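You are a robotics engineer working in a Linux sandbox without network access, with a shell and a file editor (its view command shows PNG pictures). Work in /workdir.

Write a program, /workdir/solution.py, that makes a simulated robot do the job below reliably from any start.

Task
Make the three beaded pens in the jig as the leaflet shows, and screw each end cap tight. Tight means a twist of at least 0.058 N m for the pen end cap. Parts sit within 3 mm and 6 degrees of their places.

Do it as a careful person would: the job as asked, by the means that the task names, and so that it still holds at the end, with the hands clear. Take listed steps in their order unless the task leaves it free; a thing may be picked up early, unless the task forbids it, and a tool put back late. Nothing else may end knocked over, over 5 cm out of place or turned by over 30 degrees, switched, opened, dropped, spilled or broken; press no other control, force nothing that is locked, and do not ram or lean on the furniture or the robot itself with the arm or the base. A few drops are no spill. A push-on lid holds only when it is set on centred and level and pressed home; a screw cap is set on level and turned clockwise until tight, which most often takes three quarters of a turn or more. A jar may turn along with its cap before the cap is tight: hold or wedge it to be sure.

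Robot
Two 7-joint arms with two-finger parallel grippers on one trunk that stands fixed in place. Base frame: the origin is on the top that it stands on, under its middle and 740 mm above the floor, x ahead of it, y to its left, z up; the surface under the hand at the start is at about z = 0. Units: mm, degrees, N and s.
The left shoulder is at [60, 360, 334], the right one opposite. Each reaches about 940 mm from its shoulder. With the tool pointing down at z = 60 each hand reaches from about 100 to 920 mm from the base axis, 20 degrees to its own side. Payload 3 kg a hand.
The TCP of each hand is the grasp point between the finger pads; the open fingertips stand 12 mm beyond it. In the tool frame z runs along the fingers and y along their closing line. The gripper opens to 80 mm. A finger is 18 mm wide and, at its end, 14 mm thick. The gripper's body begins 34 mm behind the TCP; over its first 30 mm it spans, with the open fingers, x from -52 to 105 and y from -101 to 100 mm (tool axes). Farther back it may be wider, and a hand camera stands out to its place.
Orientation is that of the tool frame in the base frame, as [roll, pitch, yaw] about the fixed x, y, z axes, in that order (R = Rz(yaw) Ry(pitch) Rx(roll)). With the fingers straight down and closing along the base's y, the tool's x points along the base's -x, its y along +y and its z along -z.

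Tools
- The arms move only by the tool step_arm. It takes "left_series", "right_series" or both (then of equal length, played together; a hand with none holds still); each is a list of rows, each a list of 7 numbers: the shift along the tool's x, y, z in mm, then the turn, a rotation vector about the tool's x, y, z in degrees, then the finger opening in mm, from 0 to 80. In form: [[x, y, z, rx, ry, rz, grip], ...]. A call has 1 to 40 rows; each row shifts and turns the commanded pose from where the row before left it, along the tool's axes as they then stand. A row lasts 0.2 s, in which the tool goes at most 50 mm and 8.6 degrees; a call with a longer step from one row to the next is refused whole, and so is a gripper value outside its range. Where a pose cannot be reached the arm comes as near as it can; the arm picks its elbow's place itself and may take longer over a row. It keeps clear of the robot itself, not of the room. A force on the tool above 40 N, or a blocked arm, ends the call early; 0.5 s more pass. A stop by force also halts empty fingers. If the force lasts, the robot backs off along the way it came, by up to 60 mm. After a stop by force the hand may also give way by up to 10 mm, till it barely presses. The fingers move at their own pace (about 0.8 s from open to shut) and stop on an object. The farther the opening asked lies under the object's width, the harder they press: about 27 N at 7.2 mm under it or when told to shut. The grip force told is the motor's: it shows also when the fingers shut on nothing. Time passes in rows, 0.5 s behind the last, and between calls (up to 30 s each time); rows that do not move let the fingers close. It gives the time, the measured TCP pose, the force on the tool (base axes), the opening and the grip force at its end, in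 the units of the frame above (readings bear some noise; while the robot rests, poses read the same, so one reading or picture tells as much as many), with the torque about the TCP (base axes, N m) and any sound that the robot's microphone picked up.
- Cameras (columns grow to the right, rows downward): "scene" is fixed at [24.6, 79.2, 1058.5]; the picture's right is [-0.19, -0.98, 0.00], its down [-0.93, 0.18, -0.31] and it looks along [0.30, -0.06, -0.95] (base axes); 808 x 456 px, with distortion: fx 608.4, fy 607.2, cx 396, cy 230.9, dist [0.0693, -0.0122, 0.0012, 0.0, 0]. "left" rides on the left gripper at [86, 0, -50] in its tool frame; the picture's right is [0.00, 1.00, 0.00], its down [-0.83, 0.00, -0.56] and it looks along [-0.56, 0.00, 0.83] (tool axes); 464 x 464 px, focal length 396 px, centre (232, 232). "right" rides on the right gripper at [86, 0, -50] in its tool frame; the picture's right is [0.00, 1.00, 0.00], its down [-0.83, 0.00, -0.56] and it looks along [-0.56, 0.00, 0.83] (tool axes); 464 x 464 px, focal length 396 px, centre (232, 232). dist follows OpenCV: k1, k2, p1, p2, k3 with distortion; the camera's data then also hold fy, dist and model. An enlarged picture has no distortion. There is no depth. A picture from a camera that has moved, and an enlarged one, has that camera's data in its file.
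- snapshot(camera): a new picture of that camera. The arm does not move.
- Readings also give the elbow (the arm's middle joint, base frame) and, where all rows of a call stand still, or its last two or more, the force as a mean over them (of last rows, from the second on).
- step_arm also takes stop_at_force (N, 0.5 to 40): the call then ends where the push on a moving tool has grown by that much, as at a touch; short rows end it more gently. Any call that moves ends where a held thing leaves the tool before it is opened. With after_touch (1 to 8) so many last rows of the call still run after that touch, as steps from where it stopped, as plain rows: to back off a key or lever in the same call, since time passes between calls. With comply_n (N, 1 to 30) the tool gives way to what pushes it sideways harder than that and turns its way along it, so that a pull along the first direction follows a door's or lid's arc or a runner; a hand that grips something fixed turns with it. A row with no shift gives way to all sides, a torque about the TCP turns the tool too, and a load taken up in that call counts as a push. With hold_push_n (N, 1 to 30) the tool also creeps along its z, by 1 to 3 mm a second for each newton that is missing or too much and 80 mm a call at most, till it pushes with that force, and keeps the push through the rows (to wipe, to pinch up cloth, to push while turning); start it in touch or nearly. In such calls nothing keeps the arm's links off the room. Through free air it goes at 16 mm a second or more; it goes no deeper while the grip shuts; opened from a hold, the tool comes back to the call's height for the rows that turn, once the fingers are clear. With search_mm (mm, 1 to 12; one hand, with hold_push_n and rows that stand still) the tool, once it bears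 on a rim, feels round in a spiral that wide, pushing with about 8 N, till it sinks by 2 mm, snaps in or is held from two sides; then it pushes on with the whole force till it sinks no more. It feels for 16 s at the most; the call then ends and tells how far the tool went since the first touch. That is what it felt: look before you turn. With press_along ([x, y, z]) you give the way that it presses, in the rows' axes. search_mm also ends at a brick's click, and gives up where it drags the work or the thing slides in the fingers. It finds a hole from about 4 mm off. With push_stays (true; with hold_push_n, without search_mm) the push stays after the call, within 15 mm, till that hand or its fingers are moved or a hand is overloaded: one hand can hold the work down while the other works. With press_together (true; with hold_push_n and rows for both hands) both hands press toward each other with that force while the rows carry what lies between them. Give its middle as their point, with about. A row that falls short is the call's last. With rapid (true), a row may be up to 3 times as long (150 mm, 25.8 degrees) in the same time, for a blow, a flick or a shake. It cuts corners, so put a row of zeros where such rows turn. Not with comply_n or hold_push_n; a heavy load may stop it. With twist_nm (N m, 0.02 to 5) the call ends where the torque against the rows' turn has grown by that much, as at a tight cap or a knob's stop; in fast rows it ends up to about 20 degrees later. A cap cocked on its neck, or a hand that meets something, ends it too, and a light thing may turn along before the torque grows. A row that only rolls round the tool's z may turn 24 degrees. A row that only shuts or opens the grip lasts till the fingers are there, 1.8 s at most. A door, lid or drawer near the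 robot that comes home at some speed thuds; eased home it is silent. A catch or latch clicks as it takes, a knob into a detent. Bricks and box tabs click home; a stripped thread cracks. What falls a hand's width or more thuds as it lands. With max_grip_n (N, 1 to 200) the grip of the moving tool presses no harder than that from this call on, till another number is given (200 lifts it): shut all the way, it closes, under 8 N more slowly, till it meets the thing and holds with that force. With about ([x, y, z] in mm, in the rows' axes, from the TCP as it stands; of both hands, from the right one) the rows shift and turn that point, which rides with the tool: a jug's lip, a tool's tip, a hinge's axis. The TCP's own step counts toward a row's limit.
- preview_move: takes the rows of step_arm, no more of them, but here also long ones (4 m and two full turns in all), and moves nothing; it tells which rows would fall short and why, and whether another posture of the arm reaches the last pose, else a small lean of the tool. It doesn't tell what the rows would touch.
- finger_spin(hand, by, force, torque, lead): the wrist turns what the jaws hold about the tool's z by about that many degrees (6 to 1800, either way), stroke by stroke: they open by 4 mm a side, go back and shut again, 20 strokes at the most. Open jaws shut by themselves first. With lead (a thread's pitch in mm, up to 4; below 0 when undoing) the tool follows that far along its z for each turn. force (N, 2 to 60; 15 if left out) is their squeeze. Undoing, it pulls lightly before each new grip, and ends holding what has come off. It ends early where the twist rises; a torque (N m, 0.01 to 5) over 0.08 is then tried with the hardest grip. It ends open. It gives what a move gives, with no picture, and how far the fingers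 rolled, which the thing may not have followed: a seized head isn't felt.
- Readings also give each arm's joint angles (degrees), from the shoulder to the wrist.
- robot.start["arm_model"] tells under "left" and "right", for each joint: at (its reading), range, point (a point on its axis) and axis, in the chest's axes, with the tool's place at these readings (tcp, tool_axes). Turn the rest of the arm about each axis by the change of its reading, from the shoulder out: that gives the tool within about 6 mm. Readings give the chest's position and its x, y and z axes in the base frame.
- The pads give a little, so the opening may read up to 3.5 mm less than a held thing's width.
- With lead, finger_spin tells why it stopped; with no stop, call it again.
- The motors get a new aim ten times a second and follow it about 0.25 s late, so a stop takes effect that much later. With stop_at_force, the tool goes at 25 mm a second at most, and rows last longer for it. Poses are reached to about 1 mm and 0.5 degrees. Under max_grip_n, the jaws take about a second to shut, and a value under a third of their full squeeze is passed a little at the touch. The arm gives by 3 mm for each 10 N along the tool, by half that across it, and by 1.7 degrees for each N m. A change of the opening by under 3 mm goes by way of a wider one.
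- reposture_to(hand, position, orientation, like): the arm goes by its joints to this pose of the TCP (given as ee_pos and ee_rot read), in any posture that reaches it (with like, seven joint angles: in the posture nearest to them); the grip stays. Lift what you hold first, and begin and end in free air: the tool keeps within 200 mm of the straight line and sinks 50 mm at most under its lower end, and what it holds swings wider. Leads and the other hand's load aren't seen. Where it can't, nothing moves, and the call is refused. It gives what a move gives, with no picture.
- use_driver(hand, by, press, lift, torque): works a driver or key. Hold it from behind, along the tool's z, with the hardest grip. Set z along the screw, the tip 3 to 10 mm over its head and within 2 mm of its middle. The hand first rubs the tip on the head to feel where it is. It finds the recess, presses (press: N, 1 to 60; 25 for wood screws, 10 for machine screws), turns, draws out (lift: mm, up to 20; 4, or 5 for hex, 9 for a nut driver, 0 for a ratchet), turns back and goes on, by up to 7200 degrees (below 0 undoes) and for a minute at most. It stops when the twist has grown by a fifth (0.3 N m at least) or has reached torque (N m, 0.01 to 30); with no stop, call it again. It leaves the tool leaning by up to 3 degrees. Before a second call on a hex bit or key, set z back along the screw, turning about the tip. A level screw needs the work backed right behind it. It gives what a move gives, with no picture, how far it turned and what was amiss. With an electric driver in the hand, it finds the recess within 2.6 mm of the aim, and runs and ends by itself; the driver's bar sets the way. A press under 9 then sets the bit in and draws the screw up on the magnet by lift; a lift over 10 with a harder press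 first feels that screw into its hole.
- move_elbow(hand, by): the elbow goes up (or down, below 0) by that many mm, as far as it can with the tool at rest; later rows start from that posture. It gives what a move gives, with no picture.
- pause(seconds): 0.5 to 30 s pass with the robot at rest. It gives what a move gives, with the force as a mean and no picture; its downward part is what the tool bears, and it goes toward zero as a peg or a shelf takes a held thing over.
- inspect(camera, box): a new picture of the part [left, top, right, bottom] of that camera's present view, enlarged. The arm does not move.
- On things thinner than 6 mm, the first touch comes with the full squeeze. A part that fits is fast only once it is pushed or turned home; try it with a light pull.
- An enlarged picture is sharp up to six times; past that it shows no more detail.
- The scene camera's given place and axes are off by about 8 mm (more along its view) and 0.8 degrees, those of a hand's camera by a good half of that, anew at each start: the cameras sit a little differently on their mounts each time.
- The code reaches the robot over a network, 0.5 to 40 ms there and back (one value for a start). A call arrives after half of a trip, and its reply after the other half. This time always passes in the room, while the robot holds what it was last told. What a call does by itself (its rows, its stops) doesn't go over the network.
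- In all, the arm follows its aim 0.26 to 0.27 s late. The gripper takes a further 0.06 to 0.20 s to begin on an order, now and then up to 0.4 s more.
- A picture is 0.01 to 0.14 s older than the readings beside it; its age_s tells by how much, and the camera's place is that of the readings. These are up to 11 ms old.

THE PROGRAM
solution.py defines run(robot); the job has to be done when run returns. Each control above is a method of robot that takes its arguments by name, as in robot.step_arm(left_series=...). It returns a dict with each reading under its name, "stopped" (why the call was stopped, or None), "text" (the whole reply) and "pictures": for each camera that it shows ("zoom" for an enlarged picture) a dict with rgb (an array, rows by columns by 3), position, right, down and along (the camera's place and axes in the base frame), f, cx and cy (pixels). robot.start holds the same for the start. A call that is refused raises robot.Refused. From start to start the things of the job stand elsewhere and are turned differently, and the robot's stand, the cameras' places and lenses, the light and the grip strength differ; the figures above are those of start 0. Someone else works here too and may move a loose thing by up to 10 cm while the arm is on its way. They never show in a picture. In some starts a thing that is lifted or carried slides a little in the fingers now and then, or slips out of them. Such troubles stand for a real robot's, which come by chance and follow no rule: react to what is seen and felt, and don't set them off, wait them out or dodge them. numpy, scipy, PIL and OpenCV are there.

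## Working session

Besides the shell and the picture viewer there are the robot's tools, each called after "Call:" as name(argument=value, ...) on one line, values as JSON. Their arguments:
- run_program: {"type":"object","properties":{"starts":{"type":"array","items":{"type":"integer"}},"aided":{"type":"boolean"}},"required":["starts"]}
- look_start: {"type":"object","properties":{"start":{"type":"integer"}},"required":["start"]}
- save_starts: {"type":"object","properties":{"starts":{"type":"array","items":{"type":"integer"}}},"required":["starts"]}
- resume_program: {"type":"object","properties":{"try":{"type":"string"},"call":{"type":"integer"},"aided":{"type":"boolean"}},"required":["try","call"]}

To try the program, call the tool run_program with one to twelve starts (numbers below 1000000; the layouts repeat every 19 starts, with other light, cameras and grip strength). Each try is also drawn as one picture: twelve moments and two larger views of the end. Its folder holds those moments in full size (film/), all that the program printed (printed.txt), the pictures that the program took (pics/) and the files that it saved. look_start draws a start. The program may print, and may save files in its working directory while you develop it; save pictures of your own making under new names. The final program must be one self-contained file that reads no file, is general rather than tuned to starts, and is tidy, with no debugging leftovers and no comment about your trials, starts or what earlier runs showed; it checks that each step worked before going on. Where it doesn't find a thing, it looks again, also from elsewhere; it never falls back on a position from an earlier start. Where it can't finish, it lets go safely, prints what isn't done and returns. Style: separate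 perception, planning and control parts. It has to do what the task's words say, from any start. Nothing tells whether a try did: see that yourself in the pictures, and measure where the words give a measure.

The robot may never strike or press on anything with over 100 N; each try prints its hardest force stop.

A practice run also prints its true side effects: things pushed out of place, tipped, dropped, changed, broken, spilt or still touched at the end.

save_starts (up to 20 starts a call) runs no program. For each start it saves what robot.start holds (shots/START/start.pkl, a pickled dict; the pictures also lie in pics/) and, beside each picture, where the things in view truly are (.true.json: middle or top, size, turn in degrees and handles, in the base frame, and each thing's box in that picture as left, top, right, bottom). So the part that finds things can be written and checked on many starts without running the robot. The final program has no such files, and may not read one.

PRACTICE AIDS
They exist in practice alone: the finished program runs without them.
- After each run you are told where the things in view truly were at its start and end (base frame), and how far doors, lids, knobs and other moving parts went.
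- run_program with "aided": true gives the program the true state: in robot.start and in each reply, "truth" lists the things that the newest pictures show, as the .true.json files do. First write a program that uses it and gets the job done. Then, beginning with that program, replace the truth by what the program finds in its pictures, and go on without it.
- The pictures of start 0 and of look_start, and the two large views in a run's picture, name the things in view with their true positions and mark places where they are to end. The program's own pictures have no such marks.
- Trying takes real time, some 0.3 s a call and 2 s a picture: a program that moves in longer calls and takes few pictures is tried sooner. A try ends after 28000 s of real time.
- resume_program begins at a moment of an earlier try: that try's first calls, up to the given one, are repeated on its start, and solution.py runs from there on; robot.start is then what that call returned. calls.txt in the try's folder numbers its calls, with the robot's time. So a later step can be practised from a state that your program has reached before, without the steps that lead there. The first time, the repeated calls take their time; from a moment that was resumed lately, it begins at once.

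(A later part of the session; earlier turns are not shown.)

```bash
cd /workdir && cat src/b3_shapes.py src/b4_scene.py
```

```text
# ======================================================================================
# Perception: the shapes of the things
# ======================================================================================

BOARD_TOP, HOLDER_TOP, PLATE_TOP, SOCKET_TOP = 8.0, 38.0, 12.0, 48.0
LEAFLET_HALF, LEAFLET_TOP, LEAFLET_SLOPE = 210.0, 265.0, 1.732
BARREL_HALF, COLLAR_TOP = 69.0, 11.0
SOCKETS_AT = np.array([[u, 8.0, SOCKET_TOP] for u in (-60.0, 0.0, 60.0)])       # in the jig's frame
LABELS_AT = np.array([[u, -27.0, PLATE_TOP] for u in (-60.0, 0.0, 60.0)])
HOLDERS_AT = np.array([[45.0, v, BOARD_TOP] for v in (-60.0, 0.0, 60.0)])       # in the barrel board's frame
PEGS_AT = np.array([[u, v, BOARD_TOP] for u in (-60.0, 0.0, 60.0) for v in (-84.0, -28.0, 28.0, 84.0)])


def circle(radius, z, sides=24, start=0.0):
    angles = np.radians(start + 360.0 * np.arange(sides + 1) / sides)
    return np.column_stack([radius * np.cos(angles), radius * np.sin(angles), np.full(sides + 1, float(z))])


def turned_body(profile, sides=32):
    return np.vstack([circle(radius, z, sides)[:-1] for radius, z in profile])


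def ring(radius, z, slope_a, slope_b, crease, outline=0.0, sides=24):
    """A circular edge between two faces whose normals rise by the slopes given."""
    outward = circle(1.0, 0.0, sides, 180.0 / sides)[:-1]
    faces = [outward * np.cos(np.radians(slope)) + UP * np.sin(np.radians(slope)) for slope in (slope_a, slope_b)]
    return Lines.through(circle(radius, z, sides), *faces, outline, crease)


def ridges(low, high, sides, crease, outline=0.0):
    """The lengthwise edges of a faceted body between two (radius, z) levels."""
    slope = np.arctan2(low[0] - high[0], high[1] - low[1])
    faces = circle(np.cos(slope), np.sin(slope), sides, -180.0 / sides)
    return [Lines.through([a, b], faces[i], faces[i + 1], outline, crease)
            for i, (a, b) in enumerate(zip(circle(*low, sides)[:-1], circle(*high, sides)[:-1]))]


def round_bead_shape():
    profile = [(8.25 * np.cos(a), 8.25 * np.sin(a)) for a in np.radians(np.linspace(-64, 64, 17))]
    holes = [ring(radius, end * z, end * 90, end * 90, weight)
             for end in (-1, 1) for radius, z, weight in ((2.3, 6.0, 0.8), (3.4, 7.6, 0.8))]
    return Shape([turned_body(profile)], holes)


def wooden_bead_shape():
    profile = [(9.0 - 2.0 * (z / 11) ** 2, z) for z in np.linspace(-11, 11, 9)]
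    ends = [edge for end in (-1, 1) for edge in (ring(7.0, end * 11, end * 90, end * 20, 1.0),
                                                 ring(3.35, end * 11, end * 90, end * 90, 1.5))]
    return Shape([turned_body(profile)], ends)


def lantern_shape():
    band, tip = (10.45, 4.05), (5.25, 10.8)
    lines = ridges((band[0], -band[1]), band, 8, 0.5) + ridges(band, tip, 8, 0.5)
    lines += ridges((tip[0], -tip[1]), (band[0], -band[1]), 8, 0.5)
    for end in (-1, 1):
        lines += [ring(band[0], end * band[1], 0, end * 37, 0.5, sides=8), ring(tip[0], end * tip[1], end * 37, end * 90, 1.0, sides=8),
                  ring(3.2, end * tip[1], end * 90, end * 90, 1.0, sides=8)]
    return Shape([turned_body([(radius, end * z) for end in (-1, 1) for radius, z in (band, tip)], 8)], lines)


def cap_shape():
    profile = [(6.35, -7.5), (6.35, 3.7), (3.95, 6.5), (1.6, 7.2), (0.1, 7.4)]
    return Shape([turned_body(profile)], [ring(6.35, 3.7, 0, 45, 1.0), ring(6.35, 1.0, 0, 0, 0.6), ring(3.95, 6.5, 45, 72, 0.8),
                                          ring(6.35, -7.5, 0, -90, 1.0), ring(3.0, -7.5, -90, -90, 1.0)])


def daisy_shape():
    """The hole runs along z and the faces look along y."""
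    half = 4.8

    def petal_radius(angle):
        return 9.05 + 2.3 * np.abs(np.cos(4 * angle))

    def hides(at, sight):
        x, y, z = np.moveaxis(at[:, None] + sight[:, None] * np.array([1.5, 3.0, 5.0, 8.0])[:, None], 2, 0)
        return ((np.abs(y) < half - 0.2) & (np.hypot(x, z) < petal_radius(np.arctan2(z, x)) - 0.5)).any(1)

    angles = np.radians(np.linspace(0, 360, 97))
    rim = petal_radius(angles)[:, None] * np.column_stack([np.cos(angles), 0 * angles, np.sin(angles)])
    rim[:, 2] = np.clip(rim[:, 2], -11, 11)
    face = np.array([0.0, 1.0, 0.0])
    sides = unit(cross(face, np.diff(rim, axis=0)))
    lines = [Lines.through([corner - half * face, corner + half * face], sides[i - 1], sides[i], *((0.0, 0.3) if i % 12 == 6 else (1.0, 0.0)))
             for i, corner in enumerate(rim[:-1])]
    for end in (-1, 1):
        lines += [Lines.through(rim + end * half * face, end * face, sides, 1.0, 0.45),
                  Lines.through(circle(3.7, end * half)[:, [0, 2, 1]], end * face, end * face, 0.0, 0.8),
                  ring(2.2, end * 10.75, end * 90, end * 90, 2.5)]
    return Shape(lines=lines, hides=hides)


def barrel_shape(sunk=0.0, beaded=0.0):
    """About its middle; a corner points along x. It may stand in a hole that deep and carry
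    beads that high."""
    def hides(at, sight):
        rises = np.array([[0.0], [0.15], [0.3], [0.5], [0.75], [1.0]]) * (COLLAR_TOP + beaded - at[:, 2])
        ahead = at + sight * (rises / np.maximum(sight[:, 2], 0.05))[..., None]
        within = np.hypot(ahead[..., 0], ahead[..., 1]) < 9.0
        return (within & (ahead[..., 2] >= COLLAR_TOP) & (rises > 0)).any(0)

    foot, shoulder = (6.35, max(sunk - BARREL_HALF, -55.0)), (6.35, 6.1)
    bodies = [turned_body([(1.5, COLLAR_TOP + 2), (1.5, BARREL_HALF - 1.1), (0.7, BARREL_HALF)], 16),
              turned_body([(5.77, 6.1), (5.77, 9.7), (4.9, COLLAR_TOP)])]
    lines = [*ridges(foot, shoulder, 6, 0.5, 1.0), ring(*shoulder, 0, 90, 1.0, sides=6),
             ring(4.9, COLLAR_TOP, 40, 90, 0.7), ring(0.7, BARREL_HALF, 55, 90, 2.0, sides=12)]
    if not sunk:
        lines += [ring(*foot, 0, -30, 0.5, 1.5, sides=6), ring(4.0, -60.0, -20, -60, 0.0, 1.5)]
    return Shape(bodies, lines, hides if beaded else None)


def directions(step, lowest):
    """Frames whose z axes cover the sphere from straight up down to the given tilt."""
    frames = []
    for tilt in np.arange(0.0, lowest + 1, step):
        span = 180.0 if tilt == lowest == 90 else 360.0
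        count = max(1, round(span * np.sin(np.radians(tilt)) / step))
        frames += [turn(tilt * heading(yaw)) for yaw in np.arange(count) * span / count]
    return frames


def spun(frames, angles):
    return [frame @ turn(angle * UP) for frame in frames for angle in angles]


def daisy_turns(step, rolls):
    """Standing on its petals, leaning or flat; turned by half a petal or more about its face's middle."""
    ways = [(0, step, rolls), (30, 2 * step, rolls[:2]), (60, 2 * step, rolls[:2]), (90, 180, np.arange(0, rolls[-1] + 12, 11.25))]
    return [turn(yaw * UP) @ turn([lean, 0, 0]) @ turn([0, roll, 0])
            for lean, every, some in ways for yaw in range(0, 360 if lean % 90 else 180, every) for roll in some]


def rectangle(half_x, half_y, z, centre=(0.0, 0.0)):
    return np.array([[centre[0] + sx * half_x, centre[1] + sy * half_y, z] for sx, sy in ((1, -1), (1, 1), (-1, 1), (-1, -1), (1, -1))])


def slab(half_x, half_y, top):
    outward = circle(1.0, 0.0, 4)[:-1]
    return Lines.through(rectangle(half_x, half_y, top), UP, outward, 1.0, 0.7, step=3.0)


def printed(corners):
    return Lines.through(corners, UP, UP, 0.0, 1.0, step=3.0)


def board_shape(half_x, half_y):
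    return Shape(lines=[slab(half_x, half_y, BOARD_TOP), printed(rectangle(half_x - 8, half_y - 8, BOARD_TOP))])


def socket_shape():
    """About the middle of its mouth; a corner points along x."""
    low, high = (11.8, PLATE_TOP - SOCKET_TOP), (11.8, 0.0)
    return Shape(lines=[*ridges(low, high, 6, 0.4, 1.0), ring(*high, 0, 90, 1.0, 1.0, sides=6), ring(*low, 0, -90, 0.0, 0.4, sides=6)])


def jig_shape():
    return Shape(lines=[slab(95.0, 42.5, PLATE_TOP)] + [printed(rectangle(18.0, 8.0, PLATE_TOP, at[:2])) for at in LABELS_AT])


def leaflet_shape():
    """About the middle of the foot of its face, which leans back along x."""
    top = np.array([LEAFLET_TOP / LEAFLET_SLOPE, 0.0, LEAFLET_TOP])
    side, face = np.array([0.0, 1.0, 0.0]), [-LEAFLET_SLOPE, 0.0, 1.0]
    paper = [top - LEAFLET_HALF * side, -LEAFLET_HALF * side, LEAFLET_HALF * side, top + LEAFLET_HALF * side]
    frames = [[y * side + 0.04 * top, y * side + 0.85 * top] for y in (10.0 - LEAFLET_HALF, LEAFLET_HALF - 10.0)]
    return Shape(lines=[Lines.through(corners, face, face, 0.0, 1.0, step=3.0) for corners in [paper, *frames]])


# ======================================================================================
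# Perception: what is known of the scene
# ======================================================================================

@dataclass(frozen=True, eq=False)
class Kind:
    """A kind of part. Its own z runs along its hole, or along a barrel toward the rod's tip."""
    name: str
    shape: Shape
    turns: tuple                # the ways it may lie: roughly, and finely
    radius: float
    length: float
    colours: tuple
    period: float = 0.0         # it looks the same when turned by this much; 0 if round
    flats: tuple = ()           # the bearings, in its own frame, across which it can be gripped; () for any
    reversible: bool = True


ROUND = Kind("round bead", round_bead_shape(), (directions(45, 90), directions(15, 90)), 8.25, 15.0,
             ("red", "orange", "yellow", "green", "blue", "purple", "pink", "black"))
WOODEN = Kind("wooden bead", wooden_bead_shape(), (directions(30, 90), directions(18, 90)), 9.0, 22.0, ("brown",))
LANTERN = Kind("lantern bead", lantern_shape(), tuple(spun(directions(step, 90), (0, 15, 30)) for step in (45, 18)), 10.5, 22.0,
               ("gold",), 45.0, (22.5, 67.5, 112.5, 157.5))
DAISY = Kind("daisy bead", daisy_shape(), (daisy_turns(15, (0, 22.5)), daisy_turns(10, np.arange(0, 180, 22.5))), 11.3, 22.0,
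             ("white",), 180.0, (90.0, 0.0))
CAP = Kind("end cap", cap_shape(), (directions(36, 180), directions(18, 180)), 6.35, 15.0, ("chrome",), reversible=False)
BARREL = Kind("barrel", barrel_shape(), (), 6.65, 2 * BARREL_HALF, ("pink", "teal", "black"), 60.0, reversible=False)


@dataclass(frozen=True, eq=False)
class Flat:
    """A flat piece of furniture: its looks, the yaws that it may have, and its size."""
    shape: Shape
    yaws: range
    half: tuple
    top: float


PEG_BOARD = Flat(board_shape(100, 120), range(-90, 90, 3), (100, 120), BOARD_TOP)
BARREL_BOARD = Flat(board_shape(100, 100), range(-45, 45, 3), (100, 100), BOARD_TOP)
JIG = Flat(jig_shape(), range(0, 360, 4), (95, 42.5), PLATE_TOP)
FLATS = (PEG_BOARD, BARREL_BOARD, JIG)

COLOURS = {  # hue, its spread, then the ranges of saturation and value
    "red": (-4, 7, 0.5, 1.0, 0.3, 1.0), "orange": (38, 6, 0.4, 1.0, 0.5, 1.0), "yellow": (53, 6, 0.3, 1.0, 0.5, 1.0),
    "green": (146, 12, 0.3, 1.0, 0.25, 1.0), "teal": (174, 12, 0.15, 1.0, 0.2, 1.0), "blue": (206, 12, 0.3, 1.0, 0.3, 1.0),
    "purple": (283, 14, 0.3, 1.0, 0.25, 1.0), "pink": (332, 12, 0.12, 0.62, 0.5, 1.0), "black": (0, 999, 0.0, 1.0, 0.0, 0.24),
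    "brown": (20, 12, 0.1, 0.8, 0.12, 0.75), "gold": (39, 10, 0.35, 0.95, 0.35, 1.0), "white": (0, 999, 0.0, 0.25, 0.55, 1.0),
    "chrome": (0, 999, 0.0, 0.35, 0.25, 1.0)}


def colour_at(views, place, radius):
    """Hue, saturation and value of what the views show round a place."""
    spots = shift_grid(radius, radius / 4, [0.0])[:, :2]
    spots = spots[np.hypot(*spots.T) <= radius]
    rgb = np.median([sample(view.rgb, view.project(place + spots @ view.axes.T[:2])) for view in views], axis=(0, 1))
    return cv2.cvtColor(np.float32([[rgb / 255]]), cv2.COLOR_RGB2HSV)[0, 0]


def colour_misfit(hsv, name):
    """About 1 at the edge of what passes for the named colour."""
    hue, spread, *ranges = COLOURS[name]
    beyond = [max(low - x, x - high, 0.0) / 0.06 for x, low, high in zip(hsv[1:], ranges[::2], ranges[1::2])]
    return float(np.linalg.norm([wrap(hsv[0] - hue) / spread, *beyond]))


@dataclass(frozen=True)
class Column:
    """An obstacle that stands on the table: a rectangle grown by a radius, up to a top
    that may rise along its own x."""
    at: np.ndarray
    top: float
    radius: float = 0.0
    half: tuple = (0.0, 0.0)
    yaw: float = 0.0
    slope: float = 0.0

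    def distance(self, points):
        (c, s, _), dx, dy = heading(self.yaw), points[..., 0] - self.at[0], points[..., 1] - self.at[1]
        x = c * dx + s * dy
        u, v = np.abs(x) - self.half[0], np.abs(c * dy - s * dx) - self.half[1]
        beside = np.hypot(np.maximum(u, 0), np.maximum(v, 0)) + np.minimum(np.maximum(u, v), 0) - self.radius
        above = (points[..., 2] - self.top - self.slope * np.clip(x, -self.half[0], self.half[0])) / np.hypot(1, self.slope)
        return np.hypot(np.maximum(beside, 0), np.maximum(above, 0)) + np.minimum(np.maximum(beside, above), 0)


UNSEEN = [Column(np.array([300.0, 0.0]), 170.0, 0.0, (300.0, 800.0)),       # what to keep above before anything is known
          Column(np.array([750.0, 0.0]), 275.0, 0.0, (250.0, 800.0))]


def distance_to(columns, points, horizon=60.0):
    """How far each point is from the nearest column, up to the horizon."""
    flat = points.reshape(-1, 3)
    low, high = flat.min(0), flat.max(0)
    nearest = np.full(points.shape[:-1], horizon, np.float32)
    for column in columns:
        gap = np.linalg.norm(np.clip(column.at[:2], low[:2], high[:2]) - column.at[:2]) - np.hypot(*column.half) - column.radius
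        if max(gap, low[2] - column.top - column.slope * column.half[0]) < horizon:
            nearest = np.minimum(nearest, column.distance(points))
    return nearest


def in_sight(columns, eye, place, girth=4.0, skip=14.0):
    steps = np.arange(skip, max(np.linalg.norm(eye - place) - 20, skip + 1), 4.0)
    return distance_to(columns, place + steps[:, None] * unit(eye - place), 2 * girth + 1).min() > girth


@dataclass(eq=False)
class Part:
    kind: Kind
    p: np.ndarray
    R: np.ndarray
    hsv: np.ndarray
    support: float = 0.0
    examined: bool = False      # whether it has been seen from close by

    @property
    def axis(self):
        return self.R[:, 2]

    @property
    def tip(self):
        return self.p + self.kind.length / 2 * self.axis

    @property
    def ends(self):
        return np.array([2 * self.p - self.tip, self.tip])

    @property
    def sure(self):
        return self.kind is BARREL or self.support > 0.48

    @property
    def lean(self):
        """How far it is from standing upright."""
        angle = angle_between(self.axis, UP)
        return min(angle, 180 - angle) if self.kind.reversible else angle

    def carried(self, p, R):
        """The part as it lies when its frame of reference is at that pose."""
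        return replace(self, p=p + R @ self.p, R=R @ self.R)

    def seen_from(self, p, R):
        return replace(self, p=(self.p - p) @ R, R=R.T @ self.R)

    def columns(self):
        points = self.p + self.kind.shape.points @ self.R.T
        if self.kind is BARREL and self.axis[2] > 0.9:
            return [Column(self.p, self.p[2] + COLLAR_TOP, 8.0), Column(self.tip, self.tip[2], 2.0)]
        centre, size, yaw = cv2.minAreaRect(points[:, :2].astype(np.float32))
        radius = 0.5 * min(size) * (1.0 if self.kind is ROUND or self.axis[2] > 0.95 else 0.4)
        return [Column(np.array(centre), points[:, 2].max(), radius, (size[0] / 2 - radius, size[1] / 2 - radius), yaw)]


@dataclass(eq=False)
class Pen:
    """One of the jig's three places and what has been put there, from the barrel up."""
    colour: str
    index: int
    stack: list = field(default_factory=list)
    barrel: Part = None

    @property
    def beaded(self):
        return sum(kind.length for kind in self.stack if kind not in (BARREL, CAP))

    def seat(self, kind, below=None):
        """How far above the barrel's middle a part's middle lies, on top of all or of so many parts."""
        return BARREL_HALF + 1.0 if kind is CAP else COLLAR_TOP + sum(bead.length for bead in self.stack[1:below]) + kind.length / 2


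@dataclass(eq=False)
class Scene:
    fixed: list                 # the robot's own feet
    peg_board: Fit = None
    barrel_board: Fit = None
    jig: Fit = None
    leaflet: Fit = None
    pens: list = field(default_factory=list)
    parts: list = field(default_factory=list)

    def socket(self, pen):
        return self.jig.p + self.jig.R @ SOCKETS_AT[pen.index]

    def holders(self):
        return self.barrel_board.p + HOLDERS_AT @ self.barrel_board.R.T

    @property
    def flats(self):
        return [self.peg_board, self.barrel_board, self.jig]

    def slabs(self):
        return [Column(fit.p, model.top, 0.0, model.half, bearing(fit.R[:, 0])) for fit, model in zip(self.flats, FLATS) if fit]

    def shift(self, index, new):
        """Notes that one of the flat things has been moved, with what stands on it."""
        old, slab = self.flats[index], self.slabs()[index]
        for part in self.parts + [pen.barrel for pen in self.pens if pen.barrel]:
            if slab.distance(part.p * [1, 1, 0]) < 0:
                moved = part.seen_from(old.p, old.R).carried(new.p, new.R)
                part.p, part.R = moved.p, moved.R
        old.p, old.R = new.p, new.R

    def level(self, place):
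        """The height of what one would stand a thing on there."""
        return max([slab.top for slab in self.slabs() if slab.distance(place * [1, 1, 0]) < 0], default=0.0)

    def pegs(self):
        pegs = self.peg_board.p + PEGS_AT @ self.peg_board.R.T
        pins = self.barrel_board.p + (HOLDERS_AT * [-1, 1, 1]) @ self.barrel_board.R.T
        return ([Column(at, 13.0, 4.8) for at in pegs] + [Column(at, 27.0, 1.8) for at in pegs]
                + [Column(at, 14.0, 1.5) for at in pins])

    def tall_furniture(self):
        run, yaw = LEAFLET_TOP / LEAFLET_SLOPE, bearing(self.leaflet.R[:, 0])
        return [*self.fixed, *(Column(at, HOLDER_TOP, 12.0) for at in self.holders()),
                *(Column(self.socket(pen), SOCKET_TOP, 12.0) for pen in self.pens),
                Column(self.leaflet.p + run / 2 * heading(yaw), LEAFLET_TOP / 2, 0.0, (run / 2, LEAFLET_HALF + 5), yaw, LEAFLET_SLOPE),
                Column(self.leaflet.p + (run + 20) * heading(yaw), LEAFLET_TOP, 0.0, (22, LEAFLET_HALF + 5), yaw)]

    def pen_columns(self, pen):
        if not pen.barrel:
            return []
        top = pen.barrel.p[2] + COLLAR_TOP + pen.beaded
        capped = [Column(pen.barrel.tip, pen.barrel.tip[2] + 11, 7.0)]
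        return pen.barrel.columns() + [Column(pen.barrel.p, top, 12.0)] * (pen.beaded > 0) + capped * (CAP in pen.stack)

    def obstacles(self, but=None):
        """Everything that stands on the table and its slabs, but for the given part."""
        if not self.pens:
            return [*self.fixed, *UNSEEN]
        return [*self.pegs(), *self.tall_furniture(),
                *(column for part in self.parts if part is not but and part.sure for column in part.columns()),
                *(column for pen in self.pens for column in self.pen_columns(pen))]

    def screens(self, but=None):
        """The obstacles that are tall enough to hide a part."""
        return [column for column in self.obstacles(but) if column.top > 35]

    def candidates(self, kind, colour):
        """The loose parts that pass for what is asked, the likeliest first."""
        parts = [part for part in self.parts if part.kind is kind]
        misfits = np.array([[colour_misfit(part.hsv, name) for name in kind.colours] for part in parts]).reshape(len(parts), len(kind.colours))
        if len(kind.colours) > 1:
            rows, columns = optimize.linear_sum_assignment(np.minimum(misfits, 3.0) ** 2 - [[part.support] for part in parts] if parts else misfits)
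            return [parts[i] for i, j in zip(rows, columns) if kind.colours[j] == colour and misfits[i, j] < 2.5]
        return sorted(parts, key=lambda part: -part.support)

    def lookalikes(self, colour):
        """The small parts of about that colour which have only been seen from afar."""
        parts = [part for part in self.parts if part.kind is not BARREL and not part.examined and colour_misfit(part.hsv, colour) < 2.5]
        return sorted(parts, key=lambda part: part.support)
```

```bash
cd /workdir && cat src/b5_survey.py
```

```text
# ======================================================================================
# Perception: finding things on the table
# ======================================================================================

class Plan:
    """A grid over the work area, onto which views are laid out flat."""

    def __init__(self, cell, low=(40.0, -660.0), high=(660.0, 660.0)):
        self.cell, self.low = cell, np.array(low)
        self.xy = np.dstack(np.meshgrid(*(np.arange(a, b, cell) for a, b in zip(low, high))))
        self.size = self.xy.shape[:2]

    def points(self, z):
        return np.dstack([self.xy, np.full(self.size, z)])

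    def edges(self, view, z, faint=2.0):
        """The view's edge field as it would lie on a level, and the cells that it shows."""
        pixels, shown = view.project(self.points(z)), view.shows(self.points(z))
        blur = 0.4 * self.cell * view.f / (view.eye[2] - z)
        flat = sample(cv2.GaussianBlur(view.rgb, (0, 0), blur), pixels, cv2.BORDER_REPLICATE)
        return edge_field(*sharp_gradients(flat, shown=shown), faint) * shown, shown


def match_flat(shape, plan, field_, yaws):
    """Lays the shape's lines on an edge field at each yaw. Returns the best place and turn."""
    size = [cv2.getOptimalDFTSize(n + 50) for n in plan.size]
    spectrum, best = fft.fft2(field_.astype(np.complex64), size), (-np.inf, None, None)
    for yaw in yaws:
        R = turn(yaw * UP)
        cells, along = np.round(shape.lines.at @ R.T / plan.cell).astype(int), shape.lines.along @ R.T
        stamp = np.zeros(size, np.complex64)
        np.add.at(stamp, (cells[:, 1], cells[:, 0]), -(along[:, 0] + 1j * along[:, 1]) ** 2)
        score = fft.ifft2(spectrum * fft.fft2(stamp).conj()).real[:plan.size[0], :plan.size[1]]
        cell = np.unravel_index(score.argmax(), plan.size)
        best = max(best, (score[cell], np.append(plan.xy[cell], 0.0), R), key=lambda entry: entry[0])
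    return best[1:]


def find_flat(models, views):
    """Finds flat things in views from above."""
    plan = Plan(2.0)
    fields, shown = zip(*(plan.edges(view, BOARD_TOP) for view in views))
    field_ = sum(fields) / np.maximum(np.sum(shown, 0), 1)
    field_ = ndimage.gaussian_filter(field_.real, 0.8) + 1j * ndimage.gaussian_filter(field_.imag, 0.8)
    fits = []
    for model in models:
        p, R = match_flat(model.shape, plan, field_, model.yaws)
        patches = [Patch(view, p, 150) for view in sorted(views, key=lambda view: np.linalg.norm(view.eye - p))[:4]]
        fits.append(refine(model.shape, patches, p, R, spread=(5, 5, 0, 0, 0, 5), reaches=(3, 2, 1.2, 0.8, 0.5, 0.5)))
        field_ = field_ * (np.abs((plan.points(0) - p) @ R)[..., :2] > np.add(model.half, 3)).any(-1)
    return fits


def is_gone(model, fit, views):
    """Whether the views clearly miss a flat thing's edges where they were."""
    now = judge(model.shape, [Patch(view, fit.p, 150) for view in views], fit.p, fit.R, reach=1.2)
    return now.support < 0.25 and now.evidence < -10


def find_leaflet(spots, views):
    """Finds the leaflet's face among the spots, then its sides in the views."""
    spots = spots[(np.abs(spots - [500, 0, 145]) < [300, 600, 120]).all(1)]
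    best = (0, 0.0, 0.0)
    for yaw in np.arange(-60, 60, 0.5):
        feet = np.sort(spots @ heading(yaw) - spots[:, 2] / LEAFLET_SLOPE)
        counts = np.searchsorted(feet, feet + 3.0) - np.arange(len(feet))
        best = max(best, (counts.max(), yaw, feet[counts.argmax()] + 1.5)) if len(feet) else best
    count, yaw, foot = best
    if count < 30:
        return None
    R, shape = turn(yaw * UP), leaflet_shape()
    x, y, z = (spots @ R).T
    low, high = np.percentile(y[np.abs(x - z / LEAFLET_SLOPE - foot) < 2], [2, 98])
    patches = [Patch(view, R @ [foot + 60, (low + high) / 2, 100], 500) for view in views]
    middles = np.arange(min(high - LEAFLET_HALF, (low + high) / 2) - 5, max(low + LEAFLET_HALF, (low + high) / 2) + 10, 5.0)
    return best_fit(shape, patches, [(R @ [foot, middle, 0], R) for middle in middles], spread=(2, 5, 0, 0, 0, 0.5), frame=R, reaches=(3, 1.5, 0.8))


def read_labels(jig, views):
    """The jig's three places, each with its label's colour."""
    hsv = [colour_at([view for view in views if view.shows(at)], at, 5.0) for at in jig.p + LABELS_AT @ jig.R.T]
    misfits = [[min(colour_misfit(x, name), 4.0) if name != "black" else 2.0 for name in BARREL.colours] for x in hsv]
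    return [Pen(BARREL.colours[j], i) for i, j in zip(*optimize.linear_sum_assignment(misfits))]


def round_spots(scene, view, level=12.0):
    """Places where the view shows a small closed outline, and how clearly."""
    corners = view.on_level(np.array(view.rgb.shape[1::-1]) * [[0, 0], [0, 1], [1, 0], [1, 1]], level)[:, :2]
    plan = Plan(0.9, np.maximum(corners.min(0), [40, -700]), np.minimum(corners.max(0), [680, 700]))
    field_, shown = plan.edges(view, level, faint=5.0)
    x, y = np.meshgrid(*2 * [plan.cell * np.arange(-17, 18)])
    scores = []
    for radius in (5.0, 6.5, 8.3, 10.0, 11.5):
        band = np.exp(-0.5 * ((np.hypot(x, y) - radius) / (0.12 * radius)) ** 2)
        wanted = np.exp(2j * np.arctan2(y, x)) * band / band.sum()
        scores.append(sum(cv2.filter2D(take(field_).astype(np.float32), -1, take(wanted)) for take in (np.real, np.imag)))
    score = np.max(scores, 0)
    peaks = (score == ndimage.maximum_filter(score, 13)) & (score > 0.22) & shown
    screens, pegs, spots = scene.screens(), scene.pegs(), []
    for clear, small, place in zip(score[peaks], np.argmax(scores, 0)[peaks] < 2, plan.points(level)[peaks]):
        if in_sight(screens, view.eye, place, 2.0) and not (small and distance_to(pegs, place) < 1.5):
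            spots.append((clear, view.on_level(view.project(place), scene.level(place) + level)))
    return spots


def identify(views, place, shifts, spread_z, finely):
    """The small part that the views show near a place, if any."""
    patches, hsv, best = [Patch(view, place, 14 + np.abs(shifts).max()) for view in views], colour_at(views, place, 6.0), (0.0, None)
    for kind in (ROUND, WOODEN, LANTERN, CAP, DAISY):
        if min(colour_misfit(hsv, name) for name in kind.colours) < 3.0:
            starts = search(kind.shape, patches, place, kind.turns[finely], shifts, 4)
            fit = best_fit(kind.shape, patches, starts, spread=(5, 5, spread_z, 30, 30, 30))
            part = Part(kind, fit.p, fit.R, colour_at(views, fit.p, 0.7 * kind.radius), fit.support)
            worth = fit.evidence - 3 * min(colour_misfit(part.hsv, name) for name in kind.colours) ** 2
            best = max(best, (worth, part if fit.support > 0.4 else None), key=lambda entry: entry[0])
    return best[1]


def clear_views(scene, views, place, count):
    """The nearest views in which nothing stands before a place."""
    screens = scene.screens()
    views = [view for view in views if view.shows(place + circle(9, 0, 6)).all() and in_sight(screens, view.eye, place)]
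    return sorted(views, key=lambda view: np.linalg.norm(view.eye - place))[:count]


def find_small_parts(scene, views, wanted, most):
    """Looks at the clearest spots of the views, at the places that are wanted."""
    spots, tried, parts = [spot for view in views for spot in round_spots(scene, view)], [], []
    for _, place in sorted(spots, key=lambda spot: -spot[0]):
        if len(tried) < most and wanted(place) and all(np.linalg.norm(place - other) > 8 for other in tried) \
                and all(np.linalg.norm((place - part.p)[:2]) > part.kind.radius + 2 for part in parts):
            tried.append(place)
            place = np.append(place[:2], scene.level(place) + 9.0)
            seeing = clear_views(scene, views, place, 2)
            parts += filter(None, [identify(seeing, place, shift_grid(9.0, 1.0, [0.0]), 2.5, False)] if seeing else [])
    parts.sort(key=lambda part: -part.support)
    return [part for i, part in enumerate(parts)
            if all(np.linalg.norm((part.p - other.p)[:2]) > 0.6 * (part.kind.radius + other.kind.radius) for other in parts[:i])]


def measure_part(part, views):
    """What close views show at a part's place."""
    found = identify(views, part.p, shift_grid(6.0, 0.7, np.arange(-3.0, 4.0, 1.5)), 4.0, True)
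    return found and stood_up(found)


def stood_up(part):
    """A part that is nearly upright stands exactly so."""
    return replace(part, R=turn_onto(part.axis, UP * np.sign(part.axis[2])) @ part.R) if part.lean < 6 else part


def find_hole(daisy, views):
    """A daisy's hole runs through one of four pairs of petals. Returns the daisy turned to the
    likeliest of them, and whether the views clearly show a hole there."""
    findings = []
    for roll in (0, 45, 90, 135):
        turned, dark, seen = replace(daisy, R=daisy.R @ turn([0, roll, 0])), 0.02, 0.2
        for view, end in product(views, (1, -1)):
            spots = turned.p + [[x, y, 10.9 * end] for y in (-3.5, -0.8, 0.8, 3.5) for x in (-0.5, 0.5)] @ turned.R.T
            facing = end * turned.axis @ unit(view.eye - turned.p)
            if facing > 0.35 and view.shows(spots).all():
                shades = sample(view.rgb, view.project(spots)).reshape(4, -1).mean(1)
                dark, seen = dark + facing * (1 - shades[1:3].mean() / max(shades[[0, 3]].min(), 1.0)), seen + facing
        findings.append((dark / seen, turned))
    darkness, likeliest = max(findings, key=lambda finding: finding[0])
    return stood_up(likeliest), darkness > 0.22


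def measure_barrel(views, foot, yaw, sunk, beaded=0.0, lean=2.4):
    """The barrel that stands in a hole with its foot at that place."""
    shape, pivot = barrel_shape(sunk, beaded), foot + sunk / 2 * UP
    patches = [Patch(view, foot + (sunk / 2 + BARREL_HALF + 10) * UP, 55) for view in views]
    turns = [turn(tilt) @ turn(yaw * UP) for tilt in shift_grid(lean, 0.6, [0.0])]
    starts = [(pivot + (BARREL_HALF - sunk / 2) * R[:, 2], R) for R in turns]
    starts.sort(key=lambda start: -judge(shape, patches, *start, reach=0.7).evidence)
    fit = best_fit(shape, patches, starts[:4], spread=(2, 2, 1, 2, 2, 8))
    starts = sorted(((fit.p, R) for R in spun([fit.R], range(-28, 30, 4))), key=lambda start: -judge(shape, patches, *start, reach=0.3).evidence)
    fit = best_fit(shape, patches, starts[:3], spread=(1, 1, 1, 1, 1, 4), reaches=(0.35, 0.25, 0.2, 0.2))
    return Part(BARREL, fit.p, fit.R, colour_at(views, fit.p - 14 * fit.R[:, 2], 3.0), fit.support)


def find_barrels(scene, views):
    """The barrels that stand in their holders."""
    found = []
    for foot in scene.holders():
        seeing = [view for view in views if view.shows(foot + [[0, 0, 30], [0, 0, 85]]).all()]
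        seeing.sort(key=lambda view: abs(angle_between(view.eye - foot - 60 * UP, UP) - 30))
        found += [measure_barrel(seeing[:3], foot, bearing(scene.barrel_board.R[:, 0]), HOLDER_TOP - BOARD_TOP, lean=1.2)] if seeing else []
    return [part for part in found if part.support > 0.25]


def measure_socket(views, place, jig_R, heights=(0.0,)):
    shape, R = socket_shape(), jig_R @ turn(90 * UP)
    patches = [Patch(view, place - 10 * UP, 28) for view in views]
    starts = search(shape, patches, place, spun([R], (-3, 0, 3)), shift_grid(5.0, 0.5, heights), 2)
    return best_fit(shape, patches, starts, spread=(3, 3, 0.5, 0, 0, 3))


def measure_again(part, view):
    """Where one more view shows a part that may have shifted a little on the table."""
    shape = barrel_shape(HOLDER_TOP - BOARD_TOP) if part.kind is BARREL else part.kind.shape
    fit = refine(shape, [Patch(view, part.p, 0.5 * part.kind.length + 10)], part.p, part.R, spread=(0.7, 0.7, 0.1, 0.3, 0.3, 1))
    return replace(part, p=fit.p, R=fit.R, support=fit.support)


def measure_load(gripped, view):
    """Where a view of the hand's own camera shows the part that it holds (tool frame). From
    where it was gripped, the part can slide down between the pads and swing about them."""
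    kind, part = gripped.kind, gripped.carried(view.tool_p, view.tool_R)
    spare = max(kind.length / 2 - kind.radius, 0.0)
    pivot = np.clip(-gripped.p @ gripped.axis, -spare, spare) * UP
    shape, patches = kind.shape.about(pivot), [Patch(view, part.p, 0.7 * kind.length + 14)]
    swings = np.arange(-6.0, 6.1, 0.6) if kind is BARREL else np.arange(-24.0, 25.0, 6.0)
    starts = search(shape, patches, part.p + part.R @ pivot, [turn(swing * view.tool_R[:, 1]) @ part.R for swing in swings],
                    np.outer(np.arange(-2.0, 36.0 if kind is BARREL else 14.0, 0.5), -UP), 3)
    kept = refine(shape, patches, part.p + part.R @ pivot, part.R, spread=(0.05, 0.5, 2.0, 1, 0.5, 3), frame=view.tool_R)
    slid = best_fit(shape, patches, starts, spread=(0.05, 0.5, 2.0, 1, 4, 3), frame=view.tool_R)
    fit = slid if slid.evidence > kept.evidence + 7 + 0.2 * abs(kept.evidence) else kept
    return replace(gripped, p=fit.p - fit.R @ pivot, R=fit.R, support=fit.support).seen_from(view.tool_p, view.tool_R)


def measure_seat(kind, barrel, seat, views, turns, highest):
    """Where on a barrel's rod the views show a part of that kind: at its seat, or up to so far above."""
    patches = [Patch(view, barrel.p + (seat + 4) * barrel.axis, 26) for view in views]
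    shifts = np.array([rise * barrel.axis + shift for rise in np.arange(-2.0, highest, 0.7) for shift in shift_grid(1.5, 0.5, [0.0])])
    starts = search(kind.shape, patches, barrel.p + seat * barrel.axis, turns, shifts, 3)
    return best_fit(kind.shape, patches, starts, spread=(0.7, 0.7, 3, 2, 2, 8))
```

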